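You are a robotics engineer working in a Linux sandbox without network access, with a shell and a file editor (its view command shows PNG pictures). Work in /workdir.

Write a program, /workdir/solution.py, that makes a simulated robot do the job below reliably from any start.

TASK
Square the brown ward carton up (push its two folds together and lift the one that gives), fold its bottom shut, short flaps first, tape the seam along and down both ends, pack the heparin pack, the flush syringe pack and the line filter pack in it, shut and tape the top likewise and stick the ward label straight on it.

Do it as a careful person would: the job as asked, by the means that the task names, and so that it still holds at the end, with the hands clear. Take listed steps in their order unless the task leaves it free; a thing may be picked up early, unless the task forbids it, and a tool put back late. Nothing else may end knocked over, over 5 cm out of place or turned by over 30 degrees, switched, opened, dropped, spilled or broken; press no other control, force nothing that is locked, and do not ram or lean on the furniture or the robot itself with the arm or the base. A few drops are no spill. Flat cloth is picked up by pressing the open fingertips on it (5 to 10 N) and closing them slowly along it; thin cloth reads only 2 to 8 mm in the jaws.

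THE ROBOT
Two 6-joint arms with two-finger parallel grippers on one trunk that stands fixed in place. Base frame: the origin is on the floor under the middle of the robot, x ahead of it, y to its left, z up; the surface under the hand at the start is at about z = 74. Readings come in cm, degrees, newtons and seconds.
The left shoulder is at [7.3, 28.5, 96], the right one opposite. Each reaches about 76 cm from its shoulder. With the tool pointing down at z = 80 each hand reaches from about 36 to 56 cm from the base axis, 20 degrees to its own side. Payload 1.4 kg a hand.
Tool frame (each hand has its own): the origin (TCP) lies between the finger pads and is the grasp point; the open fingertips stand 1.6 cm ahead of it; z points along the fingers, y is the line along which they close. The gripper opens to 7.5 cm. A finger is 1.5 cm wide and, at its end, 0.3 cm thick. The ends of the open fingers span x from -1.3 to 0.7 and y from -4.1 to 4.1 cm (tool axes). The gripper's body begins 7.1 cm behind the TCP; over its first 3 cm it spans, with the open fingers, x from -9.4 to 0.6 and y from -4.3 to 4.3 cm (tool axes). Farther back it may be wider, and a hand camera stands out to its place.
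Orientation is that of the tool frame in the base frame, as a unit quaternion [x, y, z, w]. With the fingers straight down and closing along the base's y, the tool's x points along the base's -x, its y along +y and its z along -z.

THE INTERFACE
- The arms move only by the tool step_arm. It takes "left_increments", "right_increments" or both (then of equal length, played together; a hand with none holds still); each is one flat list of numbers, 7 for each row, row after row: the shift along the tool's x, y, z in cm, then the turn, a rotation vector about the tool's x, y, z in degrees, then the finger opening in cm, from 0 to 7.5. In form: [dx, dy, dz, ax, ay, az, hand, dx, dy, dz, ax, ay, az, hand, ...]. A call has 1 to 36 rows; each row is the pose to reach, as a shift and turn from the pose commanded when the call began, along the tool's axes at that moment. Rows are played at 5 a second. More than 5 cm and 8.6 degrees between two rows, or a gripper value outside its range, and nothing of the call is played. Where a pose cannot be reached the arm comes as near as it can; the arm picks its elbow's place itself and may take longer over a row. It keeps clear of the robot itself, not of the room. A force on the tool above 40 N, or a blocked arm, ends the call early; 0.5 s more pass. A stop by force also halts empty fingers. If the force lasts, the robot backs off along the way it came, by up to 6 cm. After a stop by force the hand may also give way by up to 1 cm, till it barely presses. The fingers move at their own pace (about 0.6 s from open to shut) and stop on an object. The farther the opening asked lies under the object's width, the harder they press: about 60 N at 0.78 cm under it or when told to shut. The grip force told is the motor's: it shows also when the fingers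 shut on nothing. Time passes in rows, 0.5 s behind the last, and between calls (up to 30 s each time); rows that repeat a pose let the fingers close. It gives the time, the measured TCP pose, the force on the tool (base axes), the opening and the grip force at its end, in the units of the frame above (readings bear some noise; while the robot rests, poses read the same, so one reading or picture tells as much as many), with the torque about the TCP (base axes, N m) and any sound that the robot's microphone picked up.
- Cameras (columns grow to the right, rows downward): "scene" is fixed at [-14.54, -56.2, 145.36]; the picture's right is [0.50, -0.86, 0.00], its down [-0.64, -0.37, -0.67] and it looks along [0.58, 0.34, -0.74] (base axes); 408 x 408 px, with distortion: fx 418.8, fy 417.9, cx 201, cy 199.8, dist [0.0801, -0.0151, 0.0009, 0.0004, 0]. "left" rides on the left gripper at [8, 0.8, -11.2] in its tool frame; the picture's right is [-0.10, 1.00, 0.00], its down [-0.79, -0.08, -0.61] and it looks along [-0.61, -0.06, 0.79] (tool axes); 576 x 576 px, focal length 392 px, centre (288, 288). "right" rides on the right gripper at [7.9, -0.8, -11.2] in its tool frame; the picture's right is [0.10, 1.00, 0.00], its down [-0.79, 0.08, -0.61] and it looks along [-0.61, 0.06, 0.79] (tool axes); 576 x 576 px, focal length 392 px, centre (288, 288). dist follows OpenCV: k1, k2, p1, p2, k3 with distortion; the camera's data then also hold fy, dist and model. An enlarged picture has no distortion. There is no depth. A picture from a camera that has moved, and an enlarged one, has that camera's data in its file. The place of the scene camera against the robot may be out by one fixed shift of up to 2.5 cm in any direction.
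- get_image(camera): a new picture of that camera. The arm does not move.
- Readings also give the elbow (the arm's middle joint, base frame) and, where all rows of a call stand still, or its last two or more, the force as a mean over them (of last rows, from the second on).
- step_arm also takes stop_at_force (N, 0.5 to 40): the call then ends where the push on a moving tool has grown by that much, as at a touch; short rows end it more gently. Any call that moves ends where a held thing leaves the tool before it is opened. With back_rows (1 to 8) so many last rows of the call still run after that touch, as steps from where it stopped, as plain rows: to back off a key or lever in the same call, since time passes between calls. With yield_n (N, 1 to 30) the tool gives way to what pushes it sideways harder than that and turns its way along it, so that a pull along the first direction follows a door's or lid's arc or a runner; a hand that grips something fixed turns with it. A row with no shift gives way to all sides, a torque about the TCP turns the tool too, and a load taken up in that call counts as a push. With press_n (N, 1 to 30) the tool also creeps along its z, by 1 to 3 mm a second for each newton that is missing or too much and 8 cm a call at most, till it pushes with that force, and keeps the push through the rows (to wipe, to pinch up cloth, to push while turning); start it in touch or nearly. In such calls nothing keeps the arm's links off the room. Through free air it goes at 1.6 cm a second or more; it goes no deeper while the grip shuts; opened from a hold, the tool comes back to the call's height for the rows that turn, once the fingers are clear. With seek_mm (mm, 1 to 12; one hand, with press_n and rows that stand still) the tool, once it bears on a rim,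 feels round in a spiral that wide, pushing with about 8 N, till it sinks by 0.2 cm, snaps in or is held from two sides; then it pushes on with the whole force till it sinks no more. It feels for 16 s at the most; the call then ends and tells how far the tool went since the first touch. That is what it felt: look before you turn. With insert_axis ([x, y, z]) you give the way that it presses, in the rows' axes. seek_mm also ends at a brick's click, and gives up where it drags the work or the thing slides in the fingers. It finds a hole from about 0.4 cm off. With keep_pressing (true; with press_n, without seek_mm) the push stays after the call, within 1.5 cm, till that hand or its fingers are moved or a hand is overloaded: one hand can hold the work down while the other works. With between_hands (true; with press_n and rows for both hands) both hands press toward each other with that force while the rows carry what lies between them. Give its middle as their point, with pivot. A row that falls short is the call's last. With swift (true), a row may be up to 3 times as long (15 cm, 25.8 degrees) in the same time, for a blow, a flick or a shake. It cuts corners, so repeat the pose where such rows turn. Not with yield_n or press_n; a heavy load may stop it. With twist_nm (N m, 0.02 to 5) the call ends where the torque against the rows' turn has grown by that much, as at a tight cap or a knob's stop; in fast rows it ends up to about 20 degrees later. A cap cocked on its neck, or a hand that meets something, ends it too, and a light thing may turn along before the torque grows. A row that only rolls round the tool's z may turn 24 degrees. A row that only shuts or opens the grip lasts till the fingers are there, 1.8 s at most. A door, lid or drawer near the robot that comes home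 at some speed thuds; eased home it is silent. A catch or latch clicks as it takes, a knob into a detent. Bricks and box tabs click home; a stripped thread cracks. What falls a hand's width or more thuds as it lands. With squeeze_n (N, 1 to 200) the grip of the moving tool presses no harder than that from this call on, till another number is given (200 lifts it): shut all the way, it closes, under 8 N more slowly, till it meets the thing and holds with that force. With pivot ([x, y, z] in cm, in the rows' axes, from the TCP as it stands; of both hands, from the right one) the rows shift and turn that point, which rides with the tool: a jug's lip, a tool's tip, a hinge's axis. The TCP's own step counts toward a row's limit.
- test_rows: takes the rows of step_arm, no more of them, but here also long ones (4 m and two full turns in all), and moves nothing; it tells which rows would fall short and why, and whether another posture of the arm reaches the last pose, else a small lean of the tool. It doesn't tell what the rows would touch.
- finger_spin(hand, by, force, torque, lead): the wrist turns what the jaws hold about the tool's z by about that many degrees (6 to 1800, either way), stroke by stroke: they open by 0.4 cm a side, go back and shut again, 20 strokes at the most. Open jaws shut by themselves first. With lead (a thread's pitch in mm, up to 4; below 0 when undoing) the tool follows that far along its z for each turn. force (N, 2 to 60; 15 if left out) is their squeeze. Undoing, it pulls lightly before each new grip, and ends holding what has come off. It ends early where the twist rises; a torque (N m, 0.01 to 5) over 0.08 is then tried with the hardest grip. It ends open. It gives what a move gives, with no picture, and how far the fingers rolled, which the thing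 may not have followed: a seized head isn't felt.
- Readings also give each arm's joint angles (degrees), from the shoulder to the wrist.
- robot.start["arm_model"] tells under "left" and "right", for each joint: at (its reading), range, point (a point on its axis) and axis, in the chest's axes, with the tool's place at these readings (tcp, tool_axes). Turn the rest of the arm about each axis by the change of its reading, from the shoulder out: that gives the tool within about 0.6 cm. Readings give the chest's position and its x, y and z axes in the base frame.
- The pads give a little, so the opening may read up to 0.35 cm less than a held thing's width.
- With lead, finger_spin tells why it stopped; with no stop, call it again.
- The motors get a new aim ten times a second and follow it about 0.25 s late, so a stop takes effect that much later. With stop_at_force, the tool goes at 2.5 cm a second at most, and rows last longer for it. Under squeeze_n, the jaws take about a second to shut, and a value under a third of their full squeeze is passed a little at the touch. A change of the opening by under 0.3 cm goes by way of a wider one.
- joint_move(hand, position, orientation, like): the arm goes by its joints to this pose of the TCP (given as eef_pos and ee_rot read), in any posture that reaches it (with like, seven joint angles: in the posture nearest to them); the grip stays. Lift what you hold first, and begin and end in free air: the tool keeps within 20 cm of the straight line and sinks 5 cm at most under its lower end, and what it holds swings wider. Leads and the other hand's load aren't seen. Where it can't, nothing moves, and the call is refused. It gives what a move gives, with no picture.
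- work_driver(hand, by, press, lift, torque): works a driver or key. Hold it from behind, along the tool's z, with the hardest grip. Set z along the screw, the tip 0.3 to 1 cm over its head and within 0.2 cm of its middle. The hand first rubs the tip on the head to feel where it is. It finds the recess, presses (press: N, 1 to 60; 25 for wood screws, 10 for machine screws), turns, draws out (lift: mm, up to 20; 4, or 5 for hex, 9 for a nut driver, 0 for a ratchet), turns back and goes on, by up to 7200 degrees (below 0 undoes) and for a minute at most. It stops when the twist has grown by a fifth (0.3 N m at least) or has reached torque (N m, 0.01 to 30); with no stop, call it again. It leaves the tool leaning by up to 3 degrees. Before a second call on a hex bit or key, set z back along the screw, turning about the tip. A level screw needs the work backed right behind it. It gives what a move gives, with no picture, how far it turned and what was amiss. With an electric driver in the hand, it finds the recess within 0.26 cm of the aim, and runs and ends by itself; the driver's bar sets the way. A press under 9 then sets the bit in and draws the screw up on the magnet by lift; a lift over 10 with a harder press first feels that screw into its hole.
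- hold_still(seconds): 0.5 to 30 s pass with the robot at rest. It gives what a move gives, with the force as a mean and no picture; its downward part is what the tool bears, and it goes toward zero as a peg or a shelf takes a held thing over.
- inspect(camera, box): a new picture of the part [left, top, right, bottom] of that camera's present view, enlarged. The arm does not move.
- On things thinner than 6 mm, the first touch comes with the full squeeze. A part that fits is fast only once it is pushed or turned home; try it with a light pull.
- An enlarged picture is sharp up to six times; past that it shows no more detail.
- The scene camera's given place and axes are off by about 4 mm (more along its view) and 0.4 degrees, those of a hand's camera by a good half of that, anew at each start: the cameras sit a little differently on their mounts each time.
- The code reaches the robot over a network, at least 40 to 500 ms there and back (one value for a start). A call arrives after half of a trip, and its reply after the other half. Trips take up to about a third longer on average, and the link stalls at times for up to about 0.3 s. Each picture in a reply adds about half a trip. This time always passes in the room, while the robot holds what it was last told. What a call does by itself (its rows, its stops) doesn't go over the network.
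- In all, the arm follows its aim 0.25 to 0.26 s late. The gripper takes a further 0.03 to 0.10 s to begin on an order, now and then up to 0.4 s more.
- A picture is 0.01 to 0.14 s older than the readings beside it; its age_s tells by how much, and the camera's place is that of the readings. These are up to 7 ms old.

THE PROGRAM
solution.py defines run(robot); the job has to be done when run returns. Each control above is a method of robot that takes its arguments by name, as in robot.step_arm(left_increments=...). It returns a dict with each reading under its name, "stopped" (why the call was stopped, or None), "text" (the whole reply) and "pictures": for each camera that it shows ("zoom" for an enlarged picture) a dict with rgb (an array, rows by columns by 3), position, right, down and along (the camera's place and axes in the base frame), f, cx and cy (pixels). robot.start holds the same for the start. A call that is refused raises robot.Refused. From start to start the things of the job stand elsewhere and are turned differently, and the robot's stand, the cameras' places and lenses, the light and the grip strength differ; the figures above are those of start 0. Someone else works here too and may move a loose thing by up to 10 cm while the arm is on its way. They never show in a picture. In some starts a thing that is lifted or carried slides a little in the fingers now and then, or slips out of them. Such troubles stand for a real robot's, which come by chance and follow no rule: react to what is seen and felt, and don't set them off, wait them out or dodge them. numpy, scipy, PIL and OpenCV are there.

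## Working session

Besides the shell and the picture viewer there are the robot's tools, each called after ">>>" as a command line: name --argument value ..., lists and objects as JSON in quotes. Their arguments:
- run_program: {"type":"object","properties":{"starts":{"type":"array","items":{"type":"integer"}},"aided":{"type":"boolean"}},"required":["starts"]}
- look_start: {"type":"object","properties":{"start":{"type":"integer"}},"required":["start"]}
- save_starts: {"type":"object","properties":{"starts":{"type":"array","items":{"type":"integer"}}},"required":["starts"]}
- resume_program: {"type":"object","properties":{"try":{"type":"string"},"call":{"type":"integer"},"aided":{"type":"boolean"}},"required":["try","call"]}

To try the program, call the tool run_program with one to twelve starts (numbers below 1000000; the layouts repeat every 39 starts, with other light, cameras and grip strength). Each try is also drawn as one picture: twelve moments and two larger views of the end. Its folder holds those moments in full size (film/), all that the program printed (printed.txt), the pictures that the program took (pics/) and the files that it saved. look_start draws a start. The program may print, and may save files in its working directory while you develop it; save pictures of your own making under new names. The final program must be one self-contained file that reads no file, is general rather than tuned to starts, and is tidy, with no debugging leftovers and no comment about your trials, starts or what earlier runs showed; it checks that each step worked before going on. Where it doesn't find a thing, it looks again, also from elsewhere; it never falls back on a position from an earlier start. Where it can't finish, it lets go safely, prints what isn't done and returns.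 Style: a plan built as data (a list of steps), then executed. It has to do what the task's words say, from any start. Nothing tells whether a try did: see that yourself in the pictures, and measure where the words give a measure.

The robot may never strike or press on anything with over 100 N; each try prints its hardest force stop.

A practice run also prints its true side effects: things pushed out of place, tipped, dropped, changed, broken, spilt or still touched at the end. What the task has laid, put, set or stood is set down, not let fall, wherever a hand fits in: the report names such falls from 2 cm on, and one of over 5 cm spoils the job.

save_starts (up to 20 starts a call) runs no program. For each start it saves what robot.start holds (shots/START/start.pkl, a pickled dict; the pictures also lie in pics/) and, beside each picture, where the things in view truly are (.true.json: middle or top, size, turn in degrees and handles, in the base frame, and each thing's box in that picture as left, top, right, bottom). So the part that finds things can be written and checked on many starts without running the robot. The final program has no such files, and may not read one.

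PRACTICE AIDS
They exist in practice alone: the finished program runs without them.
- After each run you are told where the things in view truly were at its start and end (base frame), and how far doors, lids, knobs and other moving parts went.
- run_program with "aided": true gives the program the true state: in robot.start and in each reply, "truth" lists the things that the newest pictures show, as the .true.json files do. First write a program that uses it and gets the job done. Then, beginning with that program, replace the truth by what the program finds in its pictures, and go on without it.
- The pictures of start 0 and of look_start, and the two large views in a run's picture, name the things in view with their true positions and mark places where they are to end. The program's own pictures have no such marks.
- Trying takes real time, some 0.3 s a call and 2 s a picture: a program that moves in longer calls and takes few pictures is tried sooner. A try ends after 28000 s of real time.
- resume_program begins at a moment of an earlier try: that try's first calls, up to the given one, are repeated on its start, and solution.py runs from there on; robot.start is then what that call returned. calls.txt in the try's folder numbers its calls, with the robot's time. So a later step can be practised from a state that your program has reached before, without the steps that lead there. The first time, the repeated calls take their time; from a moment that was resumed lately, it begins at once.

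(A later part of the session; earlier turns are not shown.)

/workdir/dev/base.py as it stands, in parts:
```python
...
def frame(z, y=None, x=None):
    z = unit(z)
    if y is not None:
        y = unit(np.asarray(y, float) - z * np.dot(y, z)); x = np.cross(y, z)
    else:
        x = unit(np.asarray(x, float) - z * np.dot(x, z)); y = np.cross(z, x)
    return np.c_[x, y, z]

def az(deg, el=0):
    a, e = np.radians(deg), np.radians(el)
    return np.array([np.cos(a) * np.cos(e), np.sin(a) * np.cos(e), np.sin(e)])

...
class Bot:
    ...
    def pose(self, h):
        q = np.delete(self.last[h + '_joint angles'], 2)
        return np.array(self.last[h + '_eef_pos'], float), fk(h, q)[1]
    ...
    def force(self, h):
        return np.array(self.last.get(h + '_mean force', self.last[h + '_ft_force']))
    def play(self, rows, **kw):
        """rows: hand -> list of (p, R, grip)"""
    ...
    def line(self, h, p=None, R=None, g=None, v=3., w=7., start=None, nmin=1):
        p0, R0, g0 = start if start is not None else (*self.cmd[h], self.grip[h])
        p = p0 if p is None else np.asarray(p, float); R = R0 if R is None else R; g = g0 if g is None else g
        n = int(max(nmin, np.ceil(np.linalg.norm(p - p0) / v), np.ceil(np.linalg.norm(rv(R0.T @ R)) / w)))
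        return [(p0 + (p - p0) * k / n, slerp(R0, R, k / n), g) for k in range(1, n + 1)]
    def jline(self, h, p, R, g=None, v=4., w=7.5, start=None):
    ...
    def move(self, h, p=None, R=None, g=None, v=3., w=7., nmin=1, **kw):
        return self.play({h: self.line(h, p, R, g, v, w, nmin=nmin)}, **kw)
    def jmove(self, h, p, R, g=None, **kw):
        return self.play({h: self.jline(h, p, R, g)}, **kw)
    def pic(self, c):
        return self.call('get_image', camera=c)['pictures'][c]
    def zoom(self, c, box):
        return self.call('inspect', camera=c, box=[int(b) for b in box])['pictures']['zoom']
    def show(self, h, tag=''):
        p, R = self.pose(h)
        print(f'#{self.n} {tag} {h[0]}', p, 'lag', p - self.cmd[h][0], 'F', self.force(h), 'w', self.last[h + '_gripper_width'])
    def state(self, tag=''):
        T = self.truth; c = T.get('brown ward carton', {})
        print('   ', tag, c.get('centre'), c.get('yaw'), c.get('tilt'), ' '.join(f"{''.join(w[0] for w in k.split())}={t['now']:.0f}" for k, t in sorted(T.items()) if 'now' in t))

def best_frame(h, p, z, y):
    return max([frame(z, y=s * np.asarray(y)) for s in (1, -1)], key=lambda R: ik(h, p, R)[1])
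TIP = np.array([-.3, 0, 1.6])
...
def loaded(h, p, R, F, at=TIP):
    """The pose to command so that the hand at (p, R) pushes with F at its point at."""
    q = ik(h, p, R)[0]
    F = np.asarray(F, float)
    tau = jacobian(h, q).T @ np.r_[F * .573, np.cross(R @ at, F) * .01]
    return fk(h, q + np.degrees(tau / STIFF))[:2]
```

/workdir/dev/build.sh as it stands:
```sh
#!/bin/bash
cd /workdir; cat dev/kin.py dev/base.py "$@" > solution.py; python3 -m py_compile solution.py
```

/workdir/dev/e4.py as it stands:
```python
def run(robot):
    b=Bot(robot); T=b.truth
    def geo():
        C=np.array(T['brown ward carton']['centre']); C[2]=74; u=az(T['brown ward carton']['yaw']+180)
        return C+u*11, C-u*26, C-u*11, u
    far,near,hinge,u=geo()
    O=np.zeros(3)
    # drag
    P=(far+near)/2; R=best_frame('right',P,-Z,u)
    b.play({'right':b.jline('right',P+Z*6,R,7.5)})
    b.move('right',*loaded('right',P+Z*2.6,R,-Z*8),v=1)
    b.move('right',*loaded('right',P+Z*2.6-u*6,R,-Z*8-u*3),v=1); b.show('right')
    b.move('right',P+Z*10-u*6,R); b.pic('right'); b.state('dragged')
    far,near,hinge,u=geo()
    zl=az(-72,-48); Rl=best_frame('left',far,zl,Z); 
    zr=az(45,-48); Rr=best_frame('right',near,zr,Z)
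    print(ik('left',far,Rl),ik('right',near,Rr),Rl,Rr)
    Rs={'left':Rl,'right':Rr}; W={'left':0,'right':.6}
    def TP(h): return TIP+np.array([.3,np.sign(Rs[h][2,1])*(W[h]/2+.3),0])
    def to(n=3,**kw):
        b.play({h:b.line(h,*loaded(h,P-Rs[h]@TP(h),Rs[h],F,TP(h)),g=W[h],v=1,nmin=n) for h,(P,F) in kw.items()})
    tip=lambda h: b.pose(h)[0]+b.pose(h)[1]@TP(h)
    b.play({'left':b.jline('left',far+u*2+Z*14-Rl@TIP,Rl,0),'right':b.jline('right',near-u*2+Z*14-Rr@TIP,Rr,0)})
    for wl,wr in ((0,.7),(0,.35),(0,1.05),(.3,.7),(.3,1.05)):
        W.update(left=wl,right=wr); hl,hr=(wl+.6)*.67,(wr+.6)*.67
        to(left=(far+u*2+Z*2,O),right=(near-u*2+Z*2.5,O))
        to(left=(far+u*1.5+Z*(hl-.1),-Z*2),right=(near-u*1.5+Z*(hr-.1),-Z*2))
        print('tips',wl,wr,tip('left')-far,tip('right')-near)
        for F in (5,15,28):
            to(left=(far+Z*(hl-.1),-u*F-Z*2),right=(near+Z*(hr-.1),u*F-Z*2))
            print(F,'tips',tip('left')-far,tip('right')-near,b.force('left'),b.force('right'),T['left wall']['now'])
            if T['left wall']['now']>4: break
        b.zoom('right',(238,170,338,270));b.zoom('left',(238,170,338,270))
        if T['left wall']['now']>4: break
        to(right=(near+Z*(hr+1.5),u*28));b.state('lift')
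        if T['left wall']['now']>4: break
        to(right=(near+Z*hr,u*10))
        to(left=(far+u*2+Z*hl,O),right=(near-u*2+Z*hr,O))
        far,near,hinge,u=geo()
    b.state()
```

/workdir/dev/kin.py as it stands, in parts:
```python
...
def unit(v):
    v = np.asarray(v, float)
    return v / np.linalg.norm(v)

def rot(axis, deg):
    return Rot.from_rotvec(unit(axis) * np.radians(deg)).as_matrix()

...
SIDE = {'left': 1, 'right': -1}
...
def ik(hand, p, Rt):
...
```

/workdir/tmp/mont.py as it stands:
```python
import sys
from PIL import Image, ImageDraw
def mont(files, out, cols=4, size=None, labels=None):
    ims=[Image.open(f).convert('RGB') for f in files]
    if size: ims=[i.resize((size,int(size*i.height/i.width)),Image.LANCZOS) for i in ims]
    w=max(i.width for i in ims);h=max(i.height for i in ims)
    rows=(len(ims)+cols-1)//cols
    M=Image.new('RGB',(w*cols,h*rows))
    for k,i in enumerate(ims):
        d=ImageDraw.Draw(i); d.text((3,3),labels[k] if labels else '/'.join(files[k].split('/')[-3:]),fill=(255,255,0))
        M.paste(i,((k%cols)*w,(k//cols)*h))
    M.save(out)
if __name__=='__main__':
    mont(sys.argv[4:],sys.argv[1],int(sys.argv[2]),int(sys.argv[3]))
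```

View /workdir/tmp/m.png

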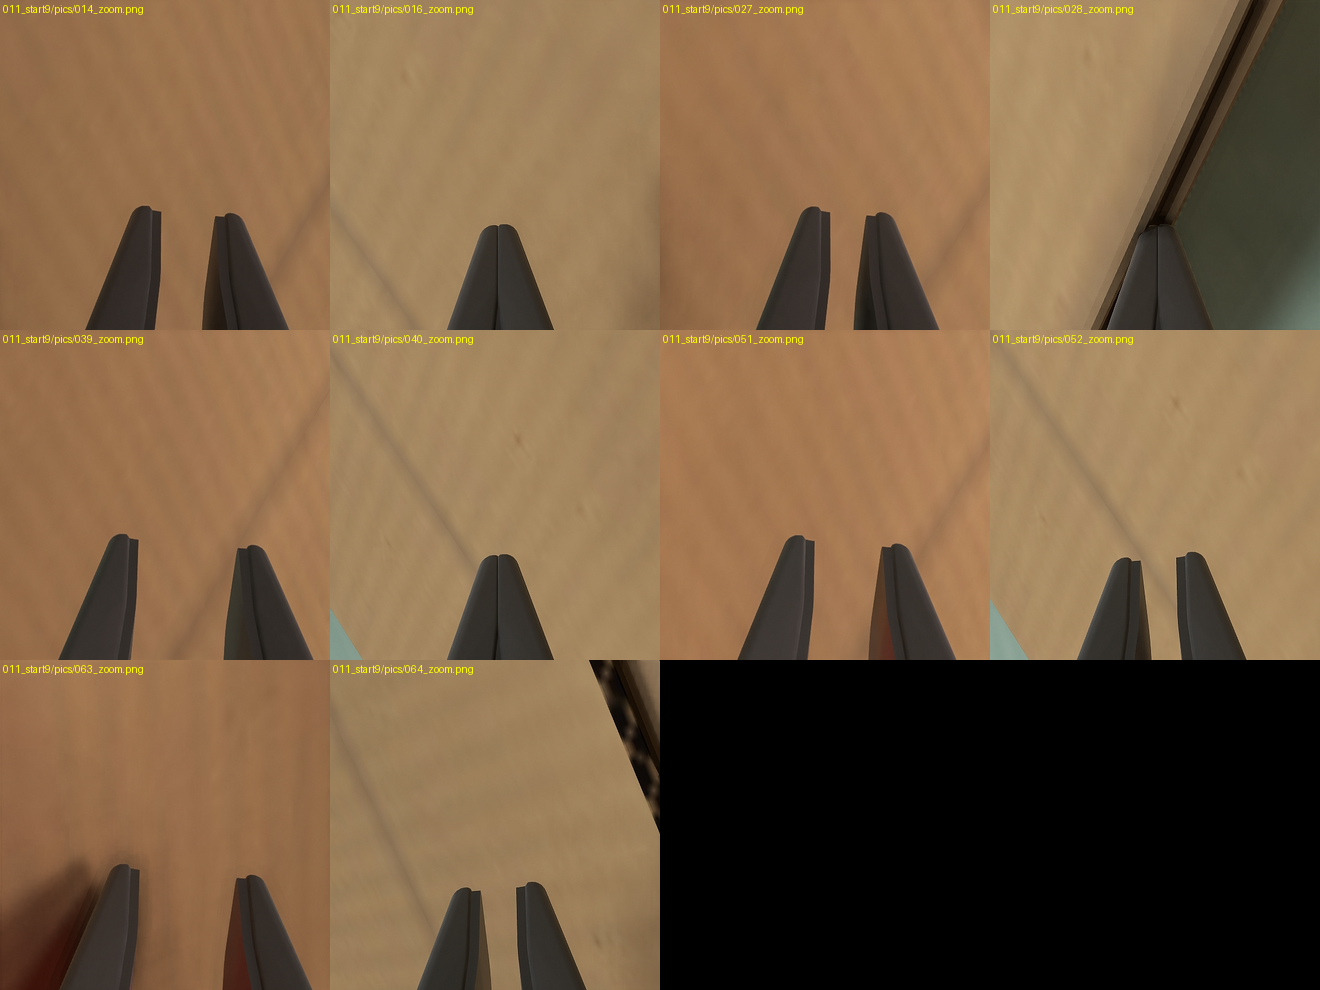

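View /workdir/tmp/m2.png

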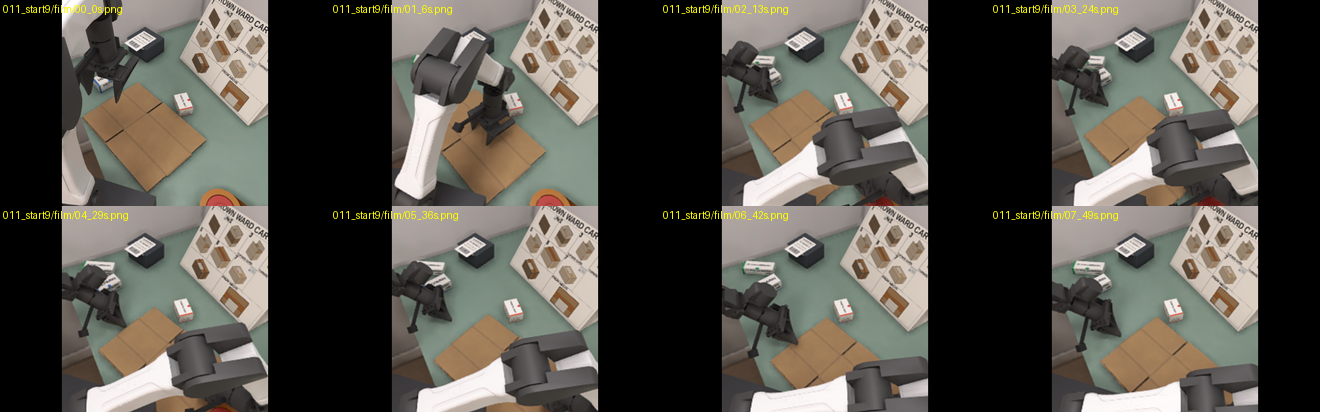

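```bash
cd /workdir; python3 - <<'E'
s=open('dev/e4.py').read()
a=s.index("    b.move('right',*loaded('right',P+Z*2.6-u*6"); z=s.index("    far,near,hinge,u=geo()\n    zl")
s=s[:a]+"""    Q=np.array([38,-1,74.]); R2=rot(Z,90-T['brown ward carton']['yaw']-180)@R
    b.move('right',*loaded('right',Q+Z*2.6,R2,-Z*8+unit(Q-P)*3),v=1,w=3); b.show('right')
    b.move('right',Q+Z*12,R2); b.pic('right'); b.state('dragged')
"""+s[z:]
s=s.replace("zl=az(-72,-48)","zl=az(-80,-48)").replace("zr=az(45,-48)","zr=az(80,-48)").replace("    print(ik('left',far,Rl),ik('right',near,Rr),Rl,Rr)\n","")
s=s.replace("b.zoom('right',(238,170,338,270));b.zoom('left',(238,170,338,270))","")
s=s.replace("            if T['left wall']['now']>4: break\n","            if F==15: b.zoom('right',(238,170,338,270));b.zoom('left',(238,170,338,270))\n            if T['left wall']['now']>4: break\n")
open('dev/e4.py','w').write(s)
E
dev/build.sh dev/e4.py
```

```text
(no output)
```

>>> run_program --starts '[17]' --aided true

```text
start 17: the program ran to its end; ended at 71 s after 56 calls; force stops 0; side effects: wc heparin is still touched; picture: runs/012_start17/film.png
truly, at the start (base frame, cm): brown ward carton middle [34.1, -1.3, 74.2], turned -68.0 degrees; heparin pack middle [37.8, 22.0, 76.1], turned 161.0 degrees; brown ward carton inside top [29.7, -3.1, 81.8], turned -68.0 degrees; flush syringe pack middle [27.5, 35.1, 75.8], turned -78.0 degrees; line filter pack middle [54.4, 13.0, 76.0], turned 29.0 degrees; ward label middle [54.5, 33.3, 81.5], turned -71.0 degrees; brown ward carton left bottom flap middle [24.6, -1.3, 74.8], turned to 0.0 degrees (shut 90.0, open 0.0); brown ward carton front bottom flap middle [25.6, -4.7, 74.2], turned to 0.0 degrees (shut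 90.0, open 0.0); brown ward carton left wall middle [32.8, 1.9, 74.8], turned to 2.0 degrees (shut 90.0, open 0.0); brown ward carton back bottom flap middle [31.1, -18.6, 75.1], turned to 0.0 degrees (shut 90.0, open 0.0); brown ward carton left top flap middle [40.9, 5.2, 74.8], turned to 0.0 degrees (shut 90.0, open 0.0); brown ward carton front top flap middle [42.5, 2.1, 74.2], turned to 0.0 degrees (shut 90.0, open 0.0); brown ward carton back wall middle [39.6, -15.3, 75.1], turned to 178.0 degrees (shut 90.0, open 0.0); brown ward carton back top flap middle [48.1, -11.9, 75.1], turned to 0.0 degrees (shut 90.0, open 0.0); label feeder middle [57.0, 34.1, 77.7], turned -71.0 degrees; red tape gun middle [40.3, -38.9, 76.9], turned -11.0 degrees
truly, at the end (base frame, cm): brown ward carton middle [36.9, 6.5, 74.2], turned -90.0 degrees; heparin pack middle [41.4, 24.8, 76.1], turned -179.0 degrees; brown ward carton inside top [32.2, 6.5, 81.8], turned -90.0 degrees; flush syringe pack middle [27.5, 35.1, 75.8], turned -78.0 degrees; line filter pack middle [54.4, 13.0, 76.0], turned 29.0 degrees; ward label middle [54.5, 33.3, 81.5], turned -71.0 degrees; brown ward carton left wall middle [36.9, 10.0, 74.8], turned to 2.0 degrees (shut 90.0, open 0.0); brown ward carton right wall middle [36.9, -12.0, 74.4], turned to 2.0 degrees (shut 90.0, open 0.0); brown ward carton left bottom flap middle [28.2, 10.0, 74.8], turned to 0.0 degrees (shut 90.0, open 0.0); brown ward carton left top flap middle [45.6, 10.0, 74.8], turned to 0.3 degrees (shut 90.0, open 0.0); brown ward carton right bottom flap middle [28.1, -12.0, 74.4], turned to -0.0 degrees (shut 90.0, open 0.0); brown ward carton back wall middle [36.9, -8.5, 75.1], turned to 178.0 degrees (shut 90.0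, open 0.0); brown ward carton front bottom flap middle [27.8, 6.5, 74.2], turned to 0.1 degrees (shut 90.0, open 0.0); brown ward carton front top flap middle [46.0, 6.5, 74.2], turned to 0.0 degrees (shut 90.0, open 0.0); brown ward carton back bottom flap middle [27.8, -8.5, 75.1], turned to 0.0 degrees (shut 90.0, open 0.0); red tape gun middle [40.3, -39.1, 76.9], turned -11.0 degrees
truly, parts that move: brown ward carton left bottom flap turns from 90 (shut) to 0 (open) degrees: 0 at the start, 0 to 0 on the way, 0 at the end; brown ward carton front bottom flap turns from 90 (shut) to 0 (open) degrees: 0 at the start, 0 to 0.1 on the way, 0.1 at the end; brown ward carton left wall turns from 90 (shut) to 0 (open) degrees: 2 at the start, 2 to 2 on the way, 2 at the end; brown ward carton back bottom flap turns from 90 (shut) to 0 (open) degrees: 0 at the start, 0 to 0 on the way, 0 at the end; brown ward carton left top flap turns from 90 (shut) to 0 (open) degrees: 0 at the start, 0 to 0.3 on the way, 0.3 at the end; brown ward carton front top flap turns from 90 (shut) to 0 (open) degrees: 0 at the start, 0 to 0 on the way, 0 at the end; brown ward carton back wall turns from 90 (shut) to 0 (open) degrees: 178 at the start, 178 to 178 on the way, 178 at the end; brown ward carton back top flap turns from 90 (shut) to 0 (open) degrees: 0 at the start, 0 to 0 on the way, 0 at the end
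#3  r [37.85 -1.83 76.77] lag [-0.89 -1.84  0.65] F [-1.3 -5.3 12. ] w 7.49
    dragged [36.8, 5.4, 74.2] -86.0 0 bbf=0 btf=0 bw=178 fbf=0 ftf=0 lbf=0 ltf=0 lw=2
tips 0 0.7 [-0.34 -0.08  3.16] [ 0.3  -1.68  0.7 ]
5 tips [ 0.18 -1.89  3.17] [-0.26 -0.2   0.67] [-2.2 10.1 23.3] [-0.7 -7.1  0.7] 2.0
15 tips [ 0.24 -2.41  3.09] [-0.73  1.84  2.4 ] [-0.8  3.8  9.6] [ 0.7 -0.1 -0.1] 2.0
28 tips [-0.13 -3.3   3.76] [-1.52  3.59  4.45] [-0.3  0.7  0.2] [ 1.1 -1.6 -0.3] 2.0
    lift [36.8, 5.8, 74.2] -90.0 0 bbf=0 btf=0 bw=178 fbf=0 ftf=0 lbf=0 ltf=0 lw=2 rw=2
tips 0 0.35 [-0.39  0.23  2.45] [ 0.1  -1.73  0.44]
5 tips [ 0.34 -1.5   2.4 ] [-0.36  0.39  0.76] [-2.   3.9 15.7] [ 1.1 -0.3 -0.6] 2.0
15 tips [ 0.21 -2.15  2.59] [-0.42  1.9   2.21] [0.2 0.4 4.1] [-0.6  0.2  0.7] 2.0
28 tips [-0.7  -3.45  3.79] [-0.83  3.58  4.24] [-0.5  0.9  0.5] [-0.8  0.8  0.8] 2.0
    lift [36.9, 6.3, 74.2] -90.0 0 bbf=0 btf=0 bw=178 fbf=0 ftf=0 lbf=0 ltf=0 lw=2 rw=2
tips 0 1.05 [-0.18  0.36  2.06] [ 0.04 -1.74  0.87]
5 tips [ 0.31 -1.28  2.14] [-0.26  0.36  1.16] [ 0.1  3.9 15.8] [-0.6 -0.7 -0.6] 2.0
15 tips [ 0.2  -2.05  2.49] [-0.57  1.76  2.57] [-0.4  2.2  5.9] [ 0.   0.2 -0.4] 2.0
28 tips [-0.83 -3.39  3.85] [-0.81  3.39  4.6 ] [-1.   0.7  0. ] [-0.3 -1.1  1.1] 2.0
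    lift [36.9, 6.3, 74.2] -90.0 0 bbf=0 btf=0 bw=178 fbf=0 ftf=0 lbf=0 ltf=0 lw=2 rw=2
tips 0.3 0.7 [-0.03  0.32  2.3 ] [ 0.12 -1.75  0.66]
5 tips [ 0.23 -1.15  2.44] [-0.15  0.37  0.96] [-0.8  6.5 18.3] [0.5 0.1 0.2] 2.0
15 tips [ 0.19 -1.97  2.79] [-0.46  1.9   2.38] [-0.3  1.4  5.2] [ 0.7 -0.4 -0.1] 2.0
28 tips [-0.75 -3.41  4.15] [-0.86  3.53  4.36] [ 0.  -0.2 -0.2] [ 1.2 -0.3 -0.5] 2.0
    lift [36.9, 6.5, 74.2] -90.0 0 bbf=0 btf=0 bw=178 fbf=0 ftf=0 lbf=0 ltf=0 lw=2 rw=2
tips 0.3 1.05 [0.03 0.37 2.27] [ 0.09 -1.78  0.94]
5 tips [ 0.22 -1.12  2.38] [-0.15  0.24  1.23] [-0.2  7.  19.6] [ 0.  -0.5 -0.3] 2.0
15 tips [ 0.09 -2.08  2.8 ] [-0.38  1.76  2.57] [-1.3  2.1  8. ] [-0.6 -0.3 -0.5] 2.0
28 tips [-0.84 -3.46  4.09] [-0.85  3.44  4.51] [ 0.4 -0.1 -0.1] [-2.2  0.4  1.1] 2.0
    lift [36.9, 6.5, 74.2] -90.0 0 bbf=0 btf=0 bw=178 fbf=0 ftf=0 lbf=0 ltf=0 lw=2 rw=2
     [36.9, 6.5, 74.2] -90.0 0 bbf=0 btf=0 bw=178 fbf=0 ftf=0 lbf=0 ltf=0 lw=2 rw=2
```

```bash
cd /workdir; cat >> dev/base.py <<'E'

def shift_pack(b, h, name, to, yaw):
    t = b.truth[name]; P = np.array(t['centre']); R = best_frame(h, P, -Z, az(t['yaw'] + 90))
    b.play({h: b.jline(h, P + Z * 9, R, 7.5)}); b.move(h, P + Z * .3, R, v=2)
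    b.move(h, g=0, nmin=5, squeeze_n=25); b.move(h, P + Z * 8, R)
    Q = np.array([*to, P[2] + .4]); R = best_frame(h, Q, -Z, az(yaw + 90))
    b.jmove(h, Q + Z * 8, R); b.move(h, Q, R, v=2); b.move(h, g=7.5, nmin=3, squeeze_n=200); b.move(h, Q + Z * 12, R)
E
python3 - <<'E'
s=open('/workdir/dev/e4.py').read()
s=s.replace("    # drag\n","    shift_pack(b,'left','heparin pack',(42,37),0)\n")
s=s.replace("        print('tips',wl,wr,tip('left')-far,tip('right')-near)\n","        print('tips',wl,wr,tip('left')-far,tip('right')-near)\n        if tip('left')[2]>75.3: return\n")
s=s.replace("b.state('lift')","print('lift',T['left wall']['now'],T['brown ward carton']['tilt'])")
open('/workdir/dev/e4.py','w').write(s)
E
dev/build.sh dev/e4.py
```

```text
(no output)
```

>>> run_program --starts '[17]' --aided true

```text
start 17: the program ran to its end; ended at 30 s after 16 calls; force stops 1, the hardest at 40 N; side effects: wc gun is still touched; wc heparin is still touched; picture: runs/013_start17/film.png
truly, at the start (base frame, cm): brown ward carton middle [34.1, -1.3, 74.2], turned -68.0 degrees; heparin pack middle [37.8, 22.0, 76.1], turned 161.0 degrees; brown ward carton inside top [29.7, -3.1, 81.8], turned -68.0 degrees; flush syringe pack middle [27.5, 35.1, 75.8], turned -78.0 degrees; line filter pack middle [54.4, 13.0, 76.0], turned 29.0 degrees; ward label middle [54.5, 33.3, 81.5], turned -71.0 degrees; brown ward carton left bottom flap middle [24.6, -1.3, 74.8], turned to 0.0 degrees (shut 90.0, open 0.0); brown ward carton front bottom flap middle [25.6, -4.7, 74.2], turned to 0.0 degrees (shut 90.0, open 0.0); brown ward carton left wall middle [32.8, 1.9, 74.8], turned to 2.0 degrees (shut 90.0, open 0.0); brown ward carton back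 bottom flap middle [31.1, -18.6, 75.1], turned to 0.0 degrees (shut 90.0, open 0.0); brown ward carton left top flap middle [40.9, 5.2, 74.8], turned to 0.0 degrees (shut 90.0, open 0.0); brown ward carton front top flap middle [42.5, 2.1, 74.2], turned to 0.0 degrees (shut 90.0, open 0.0); brown ward carton back wall middle [39.6, -15.3, 75.1], turned to 178.0 degrees (shut 90.0, open 0.0); brown ward carton back top flap middle [48.1, -11.9, 75.1], turned to 0.0 degrees (shut 90.0, open 0.0); label feeder middle [57.0, 34.1, 77.7], turned -71.0 degrees; red tape gun middle [40.3, -38.9, 76.9], turned -11.0 degrees
truly, at the end (base frame, cm): brown ward carton middle [36.8, 5.3, 74.2], turned -85.0 degrees; heparin pack middle [30.6, 21.0, 76.1], turned 162.0 degrees; brown ward carton inside top [32.1, 4.9, 81.8], turned -85.0 degrees; flush syringe pack middle [27.5, 35.1, 75.8], turned -78.0 degrees; line filter pack middle [54.4, 13.0, 76.0], turned 29.0 degrees; ward label middle [54.4, 32.6, 81.5], turned -63.0 degrees; brown ward carton left wall middle [36.5, 8.8, 74.8], turned to 2.0 degrees (shut 90.0, open 0.0); brown ward carton right wall middle [38.4, -13.2, 74.4], turned to 2.0 degrees (shut 90.0, open 0.0); brown ward carton left top flap middle [45.2, 9.5, 74.8], turned to 0.0 degrees (shut 90.0, open 0.0); brown ward carton right bottom flap middle [29.7, -13.9, 74.4], turned to -0.0 degrees (shut 90.0, open 0.0); brown ward carton left bottom flap middle [27.7, 8.0, 74.8], turned to 0.0 degrees (shut 90.0, open 0.0); brown ward carton back wall middle [38.1, -9.7, 75.1], turned to 178.0 degrees (shut 90.0, open 0.0); red tape gun middle [40.3, -38.8, 77.0], turned -11.0 degrees; brown ward carton front top flap middle [45.9, 6.1, 74.2], turned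 to 0.1 degrees (shut 90.0, open 0.0); brown ward carton back bottom flap middle [29.0, -10.4, 75.1], turned to 0.0 degrees (shut 90.0, open 0.0); brown ward carton front bottom flap middle [27.7, 4.5, 74.2], turned to 0.1 degrees (shut 90.0, open 0.0)
truly, parts that move: brown ward carton left bottom flap turns from 90 (shut) to 0 (open) degrees: 0 at the start, 0 to 0 on the way, 0 at the end; brown ward carton front bottom flap turns from 90 (shut) to 0 (open) degrees: 0 at the start, 0 to 0.1 on the way, 0.1 at the end; brown ward carton left wall turns from 90 (shut) to 0 (open) degrees: 2 at the start, 2 to 2 on the way, 2 at the end; brown ward carton back bottom flap turns from 90 (shut) to 0 (open) degrees: 0 at the start, 0 to 0 on the way, 0 at the end; brown ward carton left top flap turns from 90 (shut) to 0 (open) degrees: 0 at the start, 0 to 0 on the way, 0 at the end; brown ward carton front top flap turns from 90 (shut) to 0 (open) degrees: 0 at the start, 0 to 0.1 on the way, 0.1 at the end; brown ward carton back wall turns from 90 (shut) to 0 (open) degrees: 178 at the start, 178 to 178 on the way, 178 at the end; brown ward carton back top flap turns from 90 (shut) to 0 (open) degrees: 0 at the start, 0 to 0 on the way, 0 at the end
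STOP 7 stopped in row 2 (left hand): the force on the tool passed its limit at 40 N (the readings are from after the stop); the commanded pose is now the measured one
#11  r [37.85 -1.82 76.75] lag [-0.89 -1.83  0.63] F [-0.7 -5.4 11.9] w 7.47
    dragged [36.8, 5.3, 74.2] -85.0 0 bbf=0 btf=0 bw=178 fbf=0 ftf=0 lbf=0 ltf=0 lw=2
tips 0 0.7 [1.24 0.68 1.67] [ 0.33 -1.8   0.75]
```

```bash
cd /workdir; python3 - <<'E'
s=open('/workdir/dev/base.py').read()
s=s.replace("R = best_frame(h, Q, -Z, az(yaw + 90))","R = frame(-Z, x=az(yaw))")
open('/workdir/dev/base.py','w').write(s)
s=open('/workdir/dev/e4.py').read()
s=s.replace("(42,37),0)","(39,37),100)").replace("Q=np.array([38,-1,74.])","Q=np.array([38,1,74.])")
open('/workdir/dev/e4.py','w').write(s)
E
dev/build.sh dev/e4.py
```

```text
(no output)
```

>>> run_program --starts '[17]' --aided true

```text
start 17: the program ran to its end; ended at 88 s after 64 calls; force stops 2, the hardest at 51 N; side effects: none; picture: runs/014_start17/film.png
truly, at the start (base frame, cm): brown ward carton middle [34.1, -1.3, 74.2], turned -68.0 degrees; heparin pack middle [37.8, 22.0, 76.1], turned 161.0 degrees; brown ward carton inside top [29.7, -3.1, 81.8], turned -68.0 degrees; flush syringe pack middle [27.5, 35.1, 75.8], turned -78.0 degrees; line filter pack middle [54.4, 13.0, 76.0], turned 29.0 degrees; ward label middle [54.5, 33.3, 81.5], turned -71.0 degrees; brown ward carton left bottom flap middle [24.6, -1.3, 74.8], turned to 0.0 degrees (shut 90.0, open 0.0); brown ward carton front bottom flap middle [25.6, -4.7, 74.2], turned to 0.0 degrees (shut 90.0, open 0.0); brown ward carton left wall middle [32.8, 1.9, 74.8], turned to 2.0 degrees (shut 90.0, open 0.0); brown ward carton back bottom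 flap middle [31.1, -18.6, 75.1], turned to 0.0 degrees (shut 90.0, open 0.0); brown ward carton left top flap middle [40.9, 5.2, 74.8], turned to 0.0 degrees (shut 90.0, open 0.0); brown ward carton front top flap middle [42.5, 2.1, 74.2], turned to 0.0 degrees (shut 90.0, open 0.0); brown ward carton back wall middle [39.6, -15.3, 75.1], turned to 178.0 degrees (shut 90.0, open 0.0); brown ward carton back top flap middle [48.1, -11.9, 75.1], turned to 0.0 degrees (shut 90.0, open 0.0); label feeder middle [57.0, 34.1, 77.7], turned -71.0 degrees; red tape gun middle [40.3, -38.9, 76.9], turned -11.0 degrees
truly, at the end (base frame, cm): brown ward carton middle [36.9, 8.6, 74.2], turned -87.0 degrees; heparin pack middle [37.9, 35.7, 76.1], turned 107.0 degrees; brown ward carton inside top [32.2, 8.4, 81.8], turned -87.0 degrees; flush syringe pack middle [27.5, 35.1, 75.8], turned -78.0 degrees; line filter pack middle [54.4, 13.0, 76.0], turned 29.0 degrees; ward label middle [54.5, 33.3, 81.5], turned -71.0 degrees; brown ward carton left wall middle [36.7, 12.1, 74.8], turned to 2.0 degrees (shut 90.0, open 0.0); brown ward carton right wall middle [37.9, -9.9, 74.4], turned to 2.0 degrees (shut 90.0, open 0.0); brown ward carton left top flap middle [45.4, 12.6, 74.8], turned to 0.0 degrees (shut 90.0, open 0.0); brown ward carton left bottom flap middle [27.9, 11.7, 74.8], turned to 0.0 degrees (shut 90.0, open 0.0); brown ward carton right bottom flap middle [29.1, -10.3, 74.4], turned to -0.0 degrees (shut 90.0, open 0.0); brown ward carton back wall middle [37.7, -6.3, 75.1], turned to 178.0 degrees (shut 90.0, open 0.0); brown ward carton front top flap middle [46.0, 9.1, 74.2], turned to 0.0 degrees (shut 90.0, open 0.0); brown ward carton front bottom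 flap middle [27.7, 8.1, 74.2], turned to 0.1 degrees (shut 90.0, open 0.0); brown ward carton back bottom flap middle [28.6, -6.8, 75.1], turned to 0.0 degrees (shut 90.0, open 0.0); brown ward carton back top flap middle [46.8, -5.8, 75.1], turned to 0.0 degrees (shut 90.0, open 0.0)
truly, parts that move: brown ward carton left bottom flap turns from 90 (shut) to 0 (open) degrees: 0 at the start, 0 to 0 on the way, 0 at the end; brown ward carton front bottom flap turns from 90 (shut) to 0 (open) degrees: 0 at the start, 0 to 0.1 on the way, 0.1 at the end; brown ward carton left wall turns from 90 (shut) to 0 (open) degrees: 2 at the start, 2 to 2 on the way, 2 at the end; brown ward carton back bottom flap turns from 90 (shut) to 0 (open) degrees: 0 at the start, 0 to 0 on the way, 0 at the end; brown ward carton left top flap turns from 90 (shut) to 0 (open) degrees: 0 at the start, 0 to 0 on the way, 0 at the end; brown ward carton front top flap turns from 90 (shut) to 0 (open) degrees: 0 at the start, 0 to 0 on the way, 0 at the end; brown ward carton back wall turns from 90 (shut) to 0 (open) degrees: 178 at the start, 178 to 178 on the way, 178 at the end; brown ward carton back top flap turns from 90 (shut) to 0 (open) degrees: 0 at the start, 0 to 0 on the way, 0 at the end
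STOP 5 stopped in row 9 (left hand): the force on the tool passed its limit at 44 N (the readings are from after the stop); the commanded pose is now the measured one
STOP 6 stopped in row 4 (left hand): the force on the tool passed its limit at 51 N (the readings are from after the stop); the commanded pose is now the measured one
#11  r [37.83  0.11 76.81] lag [-0.86 -1.91  0.71] F [-1.6 -5.5  9.5] w 7.48
    dragged [36.8, 7.1, 74.2] -86.0 0 bbf=0 btf=0 bw=178 fbf=0 ftf=0 lbf=0 ltf=0 lw=2
tips 0 0.7 [0.06 1.16 0.46] [ 0.09 -1.8   0.59]
5 tips [ 0.04 -0.83  0.82] [-0.39  0.33  0.85] [ 0.3  1.3 -0.9] [ 1.3 -1.3 -0.4] 2.0
15 tips [ 0.02 -2.28  2.25] [-0.79  1.86  2.27] [ 0.3  0.4 -1.8] [ 0.1  0.1 -0.4] 2.0
28 tips [-0.17 -3.74  4.16] [-1.5   3.54  4.32] [ 0.4  0.4 -1.2] [0.7 0.5 0.1] 2.0
lift 2.0 0
tips 0 0.35 [0.07 1.19 0.37] [ 0.21 -1.71  0.35]
5 tips [-0.04 -0.69  0.69] [-0.14  0.2   0.53] [1.8 4.2 1.3] [ 1.  -4.1  0.3] 2.0
15 tips [-0.05 -2.31  2.2 ] [-0.86  1.94  2.1 ] [-1.5  0.4  1.2] [ 0.8 -0.7 -1. ] 2.0
28 tips [-0.19 -3.87  4.22] [-1.65  3.53  4.11] [-0.5  0.4  0. ] [ 1.1 -0.6 -0.2] 2.0
lift 2.0 0
tips 0 1.05 [0.12 1.16 0.47] [ 0.15 -1.73  0.84]
5 tips [-0.03 -0.9   0.84] [-0.25  0.48  1.27] [ 1.1 -0.5 -0.9] [ 1.3 -0.4 -0.2] 2.0
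15 tips [-0.06 -2.34  2.28] [-0.72  1.82  2.51] [ 1.8  1.  -1.5] [-0.3 -1.   0. ] 2.0
28 tips [-0.19 -3.99  4.28] [-1.27  3.42  4.56] [0.5 1.4 0. ] [ 0.1 -0.8 -0.8] 2.0
lift 2.0 0
tips 0.3 0.7 [-0.03  1.12  0.62] [ 0.16 -1.7   0.56]
5 tips [ 0.05 -0.78  0.9 ] [-0.08  0.23  0.69] [-0.6  3.4  0.3] [ 1.1 -3.7 -1.1] 2.0
15 tips [-0.16 -2.22  2.25] [-0.58  1.78  2.32] [ 1.6  1.2 -0.8] [-0.2 -0.1 -0.1] 2.0
28 tips [-0.32 -3.93  4.33] [-1.37  3.38  4.33] [ 0.9  0.4 -0.3] [ 0.9 -0.1 -0.3] 2.0
lift 2.0 0
tips 0.3 1.05 [0.03 1.25 0.56] [ 0.16 -1.67  0.82]
5 tips [-0.06 -0.91  0.99] [-0.21  0.43  1.19] [ 1.4  0.2 -0.5] [ 0.9  0.1 -1.1] 2.0
15 tips [-0.1  -2.25  2.37] [-0.51  1.8   2.6 ] [-1.  -0.1  0.9] [ 0.1 -0.2 -0.4] 2.0
28 tips [-0.32 -3.86  4.34] [-1.22  3.41  4.44] [-0.2  0.3  0.1] [ 0.1  0.  -0.4] 2.0
lift 2.0 0
     [36.9, 8.6, 74.2] -87.0 0 bbf=0 btf=0 bw=178 fbf=0 ftf=0 lbf=0 ltf=0 lw=2 rw=2
```

```bash
cd /workdir; python3 tmp/mont.py tmp/m.png 4 330 $(ls runs/014_start17/film/*.png | head -4) $(ls runs/014_start17/pics/*zoom.png | head -4); sed -n 4,8p runs/014_start17/calls.txt | cut -c1-200
```

```text
4 7.0 s step_arm
5 10.2 s step_arm
6 12.2 s step_arm
7 13.6 s step_arm
8 14.9 s step_arm
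```

View /workdir/tmp/m.png

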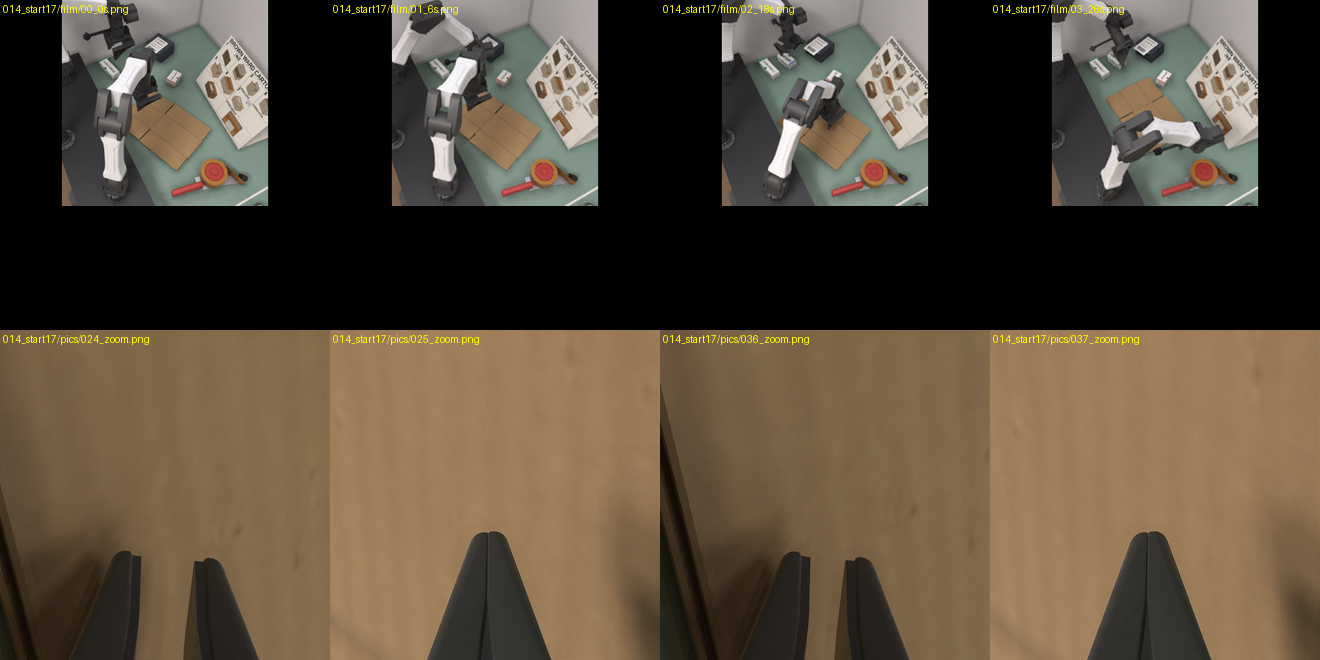

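```bash
cd /workdir; cat > dev/e5.py <<'E'
def run(robot):
    b=Bot(robot); T=b.truth; b.pic('right')
    def geo():
        C=np.array(T['brown ward carton']['centre']); C[2]=74; u=az(T['brown ward carton']['yaw']+180)
        return C+u*11, C-u*26, C-u*11, u
    O=np.zeros(3); Rs={}
    def to(n=3,**kw):
        b.play({h:b.line(h,*loaded(h,P-Rs[h]@TIP,Rs[h],F),g=0,v=1.5,nmin=n) for h,(P,F) in kw.items()})
    tip=lambda h: b.pose(h)[0]+b.pose(h)[1]@TIP
    ang=lambda: T['left wall']['now']
    first=True
    for kind,tl,tr,hr in (('y',25,14,0),('y',30,30,.5),('x',12,0,0),('x',25,25,.5),('y',12,5,0),('y',30,30,.25),('x',0,-10,0)):
        far,near,hinge,u=geo(); D={'left':-u,'right':u}; E={'left':far,'right':near}
        for h,t in (('left',tl),('right',tr)):
            z=D[h]*np.sin(np.radians(t))-Z*np.cos(np.radians(t))
            Rs[h]=best_frame(h,E[h],z,u) if kind=='y' else frame(z,x=D[h])
        b.play({h:b.jline(h,E[h]-D[h]*2.2+Z*8-Rs[h]@TIP,Rs[h],0) for h in SIDE})
        to(**{h:(E[h]-D[h]*2.2+Z*1,O) for h in SIDE})
        to(**{h:(E[h]-D[h]*2.2,-Z*4) for h in SIDE})
        z0={h:tip(h)[2] for h in SIDE}
        P={h:E[h]-D[h]*2.2+Z*(z0[h]-74) for h in SIDE}
        if hr: 
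            to(right=(P['right']+Z*1.5,O)); P['right']+=Z*hr
        for k in range(12):
            for h in SIDE: P[h]=P[h]+D[h]*(1. if k==0 else .3)
            to(2,left=(P['left'],-Z*1.5),right=(P['right'],O if hr else -Z*1.5))
            if hr: P['right'][2]-=.7*(tip('right')[2]-z0['right']-hr)
            if min(-b.force(h)@D[h] for h in SIDE)>4.5 or ang()>4: break
        M={h:tip(h) for h in SIDE}
        out=lambda tag: print(tag,'gap %.2f'%((tip('left')-tip('right'))@u),'z',np.array([tip(h)[2]-z0[h] for h in SIDE]),b.force('left'),b.force('right'),ang(),T['brown ward carton']['tilt'])
        out(f'{kind}{tl},{tr},{hr} k={k}')
        for F in (10,16,22):
            if ang()>4 or (tip('left')-tip('right'))@u<35: break
            to(**{h:(M[h],D[h]*F-Z*(1.5 if h=='left' else 0)) for h in SIDE})
        out(F)
        b.zoom('right',(238,170,338,270));b.zoom('left',(238,170,338,270))
        if ang()<4 and (tip('left')-tip('right'))@u>35:
            to(6,right=(M['right']+Z*2.5,u*F)); out('lift')
        if ang()>4: break
        to(**{h:(M[h],D[h]*3) for h in SIDE})
        to(**{h:(M[h]-D[h]*2+Z*1,O) for h in SIDE})
        to(**{h:(M[h]-D[h]*2+Z*8,O) for h in SIDE})
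    b.state()
E
dev/build.sh dev/e5.py; sed -n 10,15p runs/014_start17/calls.txt
```

```text
10 18.0 s step_arm
11 20.8 s step_arm
12 22.3 s step_arm
13 22.4 s get_image
14 26.0 s step_arm
15 29.3 s step_arm
```

>>> resume_program --try "014_start17" --call 12 --aided true

```text
start 17: the program ran to its end; ended at 214 s after 152 calls; force stops 19, the hardest at 55 N; side effects: none; picture: runs/015_start17/film.png
truly, at the start (base frame, cm): brown ward carton middle [34.1, -1.3, 74.2], turned -68.0 degrees; heparin pack middle [37.8, 22.0, 76.1], turned 161.0 degrees; brown ward carton inside top [29.7, -3.1, 81.8], turned -68.0 degrees; flush syringe pack middle [27.5, 35.1, 75.8], turned -78.0 degrees; line filter pack middle [54.4, 13.0, 76.0], turned 29.0 degrees; ward label middle [54.5, 33.3, 81.5], turned -71.0 degrees; brown ward carton left bottom flap middle [24.6, -1.3, 74.8], turned to 0.0 degrees (shut 90.0, open 0.0); brown ward carton front bottom flap middle [25.6, -4.7, 74.2], turned to 0.0 degrees (shut 90.0, open 0.0); brown ward carton left wall middle [32.8, 1.9, 74.8], turned to 2.0 degrees (shut 90.0, open 0.0); brown ward carton back bottom flap middle [31.1, -18.6, 75.1], turned to 0.0 degrees (shut 90.0, open 0.0); brown ward carton left top flap middle [40.9, 5.2, 74.8], turned to 0.0 degrees (shut 90.0, open 0.0); brown ward carton front top flap middle [42.5, 2.1, 74.2], turned to 0.0 degrees (shut 90.0, open 0.0); brown ward carton back wall middle [39.6, -15.3, 75.1], turned to 178.0 degrees (shut 90.0, open 0.0); brown ward carton back top flap middle [48.1, -11.9, 75.1], turned to 0.0 degrees (shut 90.0, open 0.0); label feeder middle [57.0, 34.1, 77.7], turned -71.0 degrees; red tape gun middle [40.3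, -38.9, 76.9], turned -11.0 degrees
truly, at the end (base frame, cm): brown ward carton middle [37.3, 14.8, 74.2], turned -89.0 degrees; heparin pack middle [37.9, 37.7, 76.1], turned 100.0 degrees; brown ward carton inside top [32.6, 14.6, 81.8], turned -89.0 degrees; flush syringe pack middle [27.5, 35.1, 75.8], turned -78.0 degrees; line filter pack middle [54.9, 13.1, 76.0], turned 26.0 degrees; ward label middle [54.5, 33.3, 81.5], turned -71.0 degrees; brown ward carton left wall middle [37.2, 18.3, 74.8], turned to 2.0 degrees (shut 90.0, open 0.0); brown ward carton left bottom flap middle [28.4, 18.1, 74.8], turned to 0.0 degrees (shut 90.0, open 0.0); brown ward carton left top flap middle [45.9, 18.5, 74.8], turned to 0.0 degrees (shut 90.0, open 0.0); brown ward carton right bottom flap middle [29.0, -3.9, 74.4], turned to 0.1 degrees (shut 90.0, open 0.0); brown ward carton back wall middle [37.6, -0.2, 75.1], turned to 178.0 degrees (shut 90.0, open 0.0); brown ward carton front bottom flap middle [28.1, 14.5, 74.2], turned to 0.1 degrees (shut 90.0, open 0.0); brown ward carton front top flap middle [46.4, 15.0, 74.2], turned to 0.1 degrees (shut 90.0, open 0.0); brown ward carton back bottom flap middle [28.5, -0.4, 75.1], turned to 0.1 degrees (shut 90.0, open 0.0); brown ward carton back top flap middle [46.8, 0.0, 75.1], turned to 0.1 degrees (shut 90.0, open 0.0); label feeder middle [57.0, 34.1, 77.7], turned -71.0 degrees
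truly, parts that move: brown ward carton left bottom flap turns from 90 (shut) to 0 (open) degrees: 0 at the start, 0 to 0 on the way, 0 at the end; brown ward carton front bottom flap turns from 90 (shut) to 0 (open) degrees: 0 at the start, 0 to 0.1 on the way, 0.1 at the end; brown ward carton left wall turns from 90 (shut) to 0 (open) degrees: 2 at the start, 2 to 2.2 on the way, 2 at the end; brown ward carton back bottom flap turns from 90 (shut) to 0 (open) degrees: 0 at the start, 0 to 0.1 on the way, 0.1 at the end; brown ward carton left top flap turns from 90 (shut) to 0 (open) degrees: 0 at the start, 0 to 0 on the way, 0 at the end; brown ward carton front top flap turns from 90 (shut) to 0 (open) degrees: 0 at the start, 0 to 0.1 on the way, 0.1 at the end; brown ward carton back wall turns from 90 (shut) to 0 (open) degrees: 178 at the start, 177.8 to 178 on the way, 178 at the end; brown ward carton back top flap turns from 90 (shut) to 0 (open) degrees: 0 at the start, 0 to 0.1 on the way, 0.1 at the end
STOP 38 stopped in row 2 (left hand): the force on the tool passed its limit at 40 N (the readings are from after the stop); the commanded pose is now the measured one
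STOP 39 stopped in row 2 (left hand): the force on the tool passed its limit at 46 N (the readings are from after the stop); the commanded pose is now the measured one
STOP 40 stopped in row 3 (left hand): the force on the tool passed its limit at 44 N (the readings are from after the stop); the commanded pose is now the measured one
y30,30,0.5 k=11 gap 37.32 z [0.   0.18] [ 2.5  4.2 11.8] [0.3 0.1 0.7] 2.0 0
22 gap 36.19 z [0.11 0.61] [ 1.9 24.1 10.8] [  0.4 -19.2  -1.4] 2.0 0
lift gap 36.10 z [0.1  3.08] [ 1.  23.5 10.3] [  1.  -16.5   0.2] 2.0 4
x12,0,0 k=4 gap 38.60 z [-0.16 -0.12] [-1.2  9.8 14.7] [ 0.4 -7.9  5.9] 2.0 1
22 gap 37.73 z [-0.04 -0.04] [-0.9 19.8  8.6] [  0.2 -22.3  -0.7] 2.0 1
lift gap 37.68 z [-0.04  2.44] [-2.2 21.2  8.2] [ -0.2 -20.6   0.7] 2.0 3
STOP 69 stopped in row 3 (left hand): the force on the tool passed its limit at 44 N (the readings are from after the stop); the commanded pose is now the measured one
x25,25,0.5 k=11 gap 34.31 z [-0.95  0.6 ] [-0.7  7.1 19.8] [ 1.4 -0.3  0.3] 2.0 0
10 gap 34.31 z [-0.95  0.6 ] [-0.7  7.1 19.8] [ 1.4 -0.3  0.3] 2.0 0
y12,5,0 k=11 gap 37.41 z [-0.08  0.06] [ 2.7 14.9 28.6] [-0.4 -3.9  3.1] 2.0 0
22 gap 36.43 z [0.05 0.37] [ 2.8 23.5 18.6] [  2.  -18.1  -0.9] 2.1 0
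lift gap 36.32 z [0.05 2.69] [ 2. 24. 20.] [  1.7 -18.4   0. ] 2.2 4
y30,30,0.25 k=7 gap 36.81 z [-0.6 -0. ] [0.4 6.4 7.3] [ 0.8 -5.5  1.4] 2.0 0
22 gap 36.03 z [-0.51  0.25] [ 0.9 19.8  8.7] [ -2.3 -18.6   0.2] 2.0 0
lift gap 35.98 z [-0.51  2.61] [ 1.1 20.4  9.1] [  0.4 -18.2  -0.4] 2.0 4
  ! 137 ['right hand out of reach, approached as far as the arm can: row 2 (row 2: joint 6 at its end (1 is at the shoulder); short by 0.4 cm and 1.0 degrees)']
  ! 140 ['right hand out of reach, approached as far as the arm can: row 2 (row 2: joint 6 at its end (1 is at the shoulder); short by 0.3 cm and 1.0 degrees)']
  ! 143 ['right hand out of reach, approached as far as the arm can: row 1 (row 1: joint 6 at its end (1 is at the shoulder); short by 0.4 cm and 1.0 degrees)']
x0,-10,0 k=7 gap 39.02 z [-0.2   0.07] [-1.4 10.6 22.8] [-1.  -4.7  4. ] 2.0 0
22 gap 38.05 z [-0.18  0.35] [-0.1 20.  16.8] [  1.1 -16.6  -0.5] 2.0 1
lift gap 37.93 z [-0.18  2.75] [-1.5 20.9 17.9] [  1.2 -16.   -0.1] 2.0 4
     [37.3, 14.8, 74.2] -89.0 0 bbf=0 btf=0 bw=178 fbf=0 ftf=0 lbf=0 ltf=0 lw=2 rw=2
```

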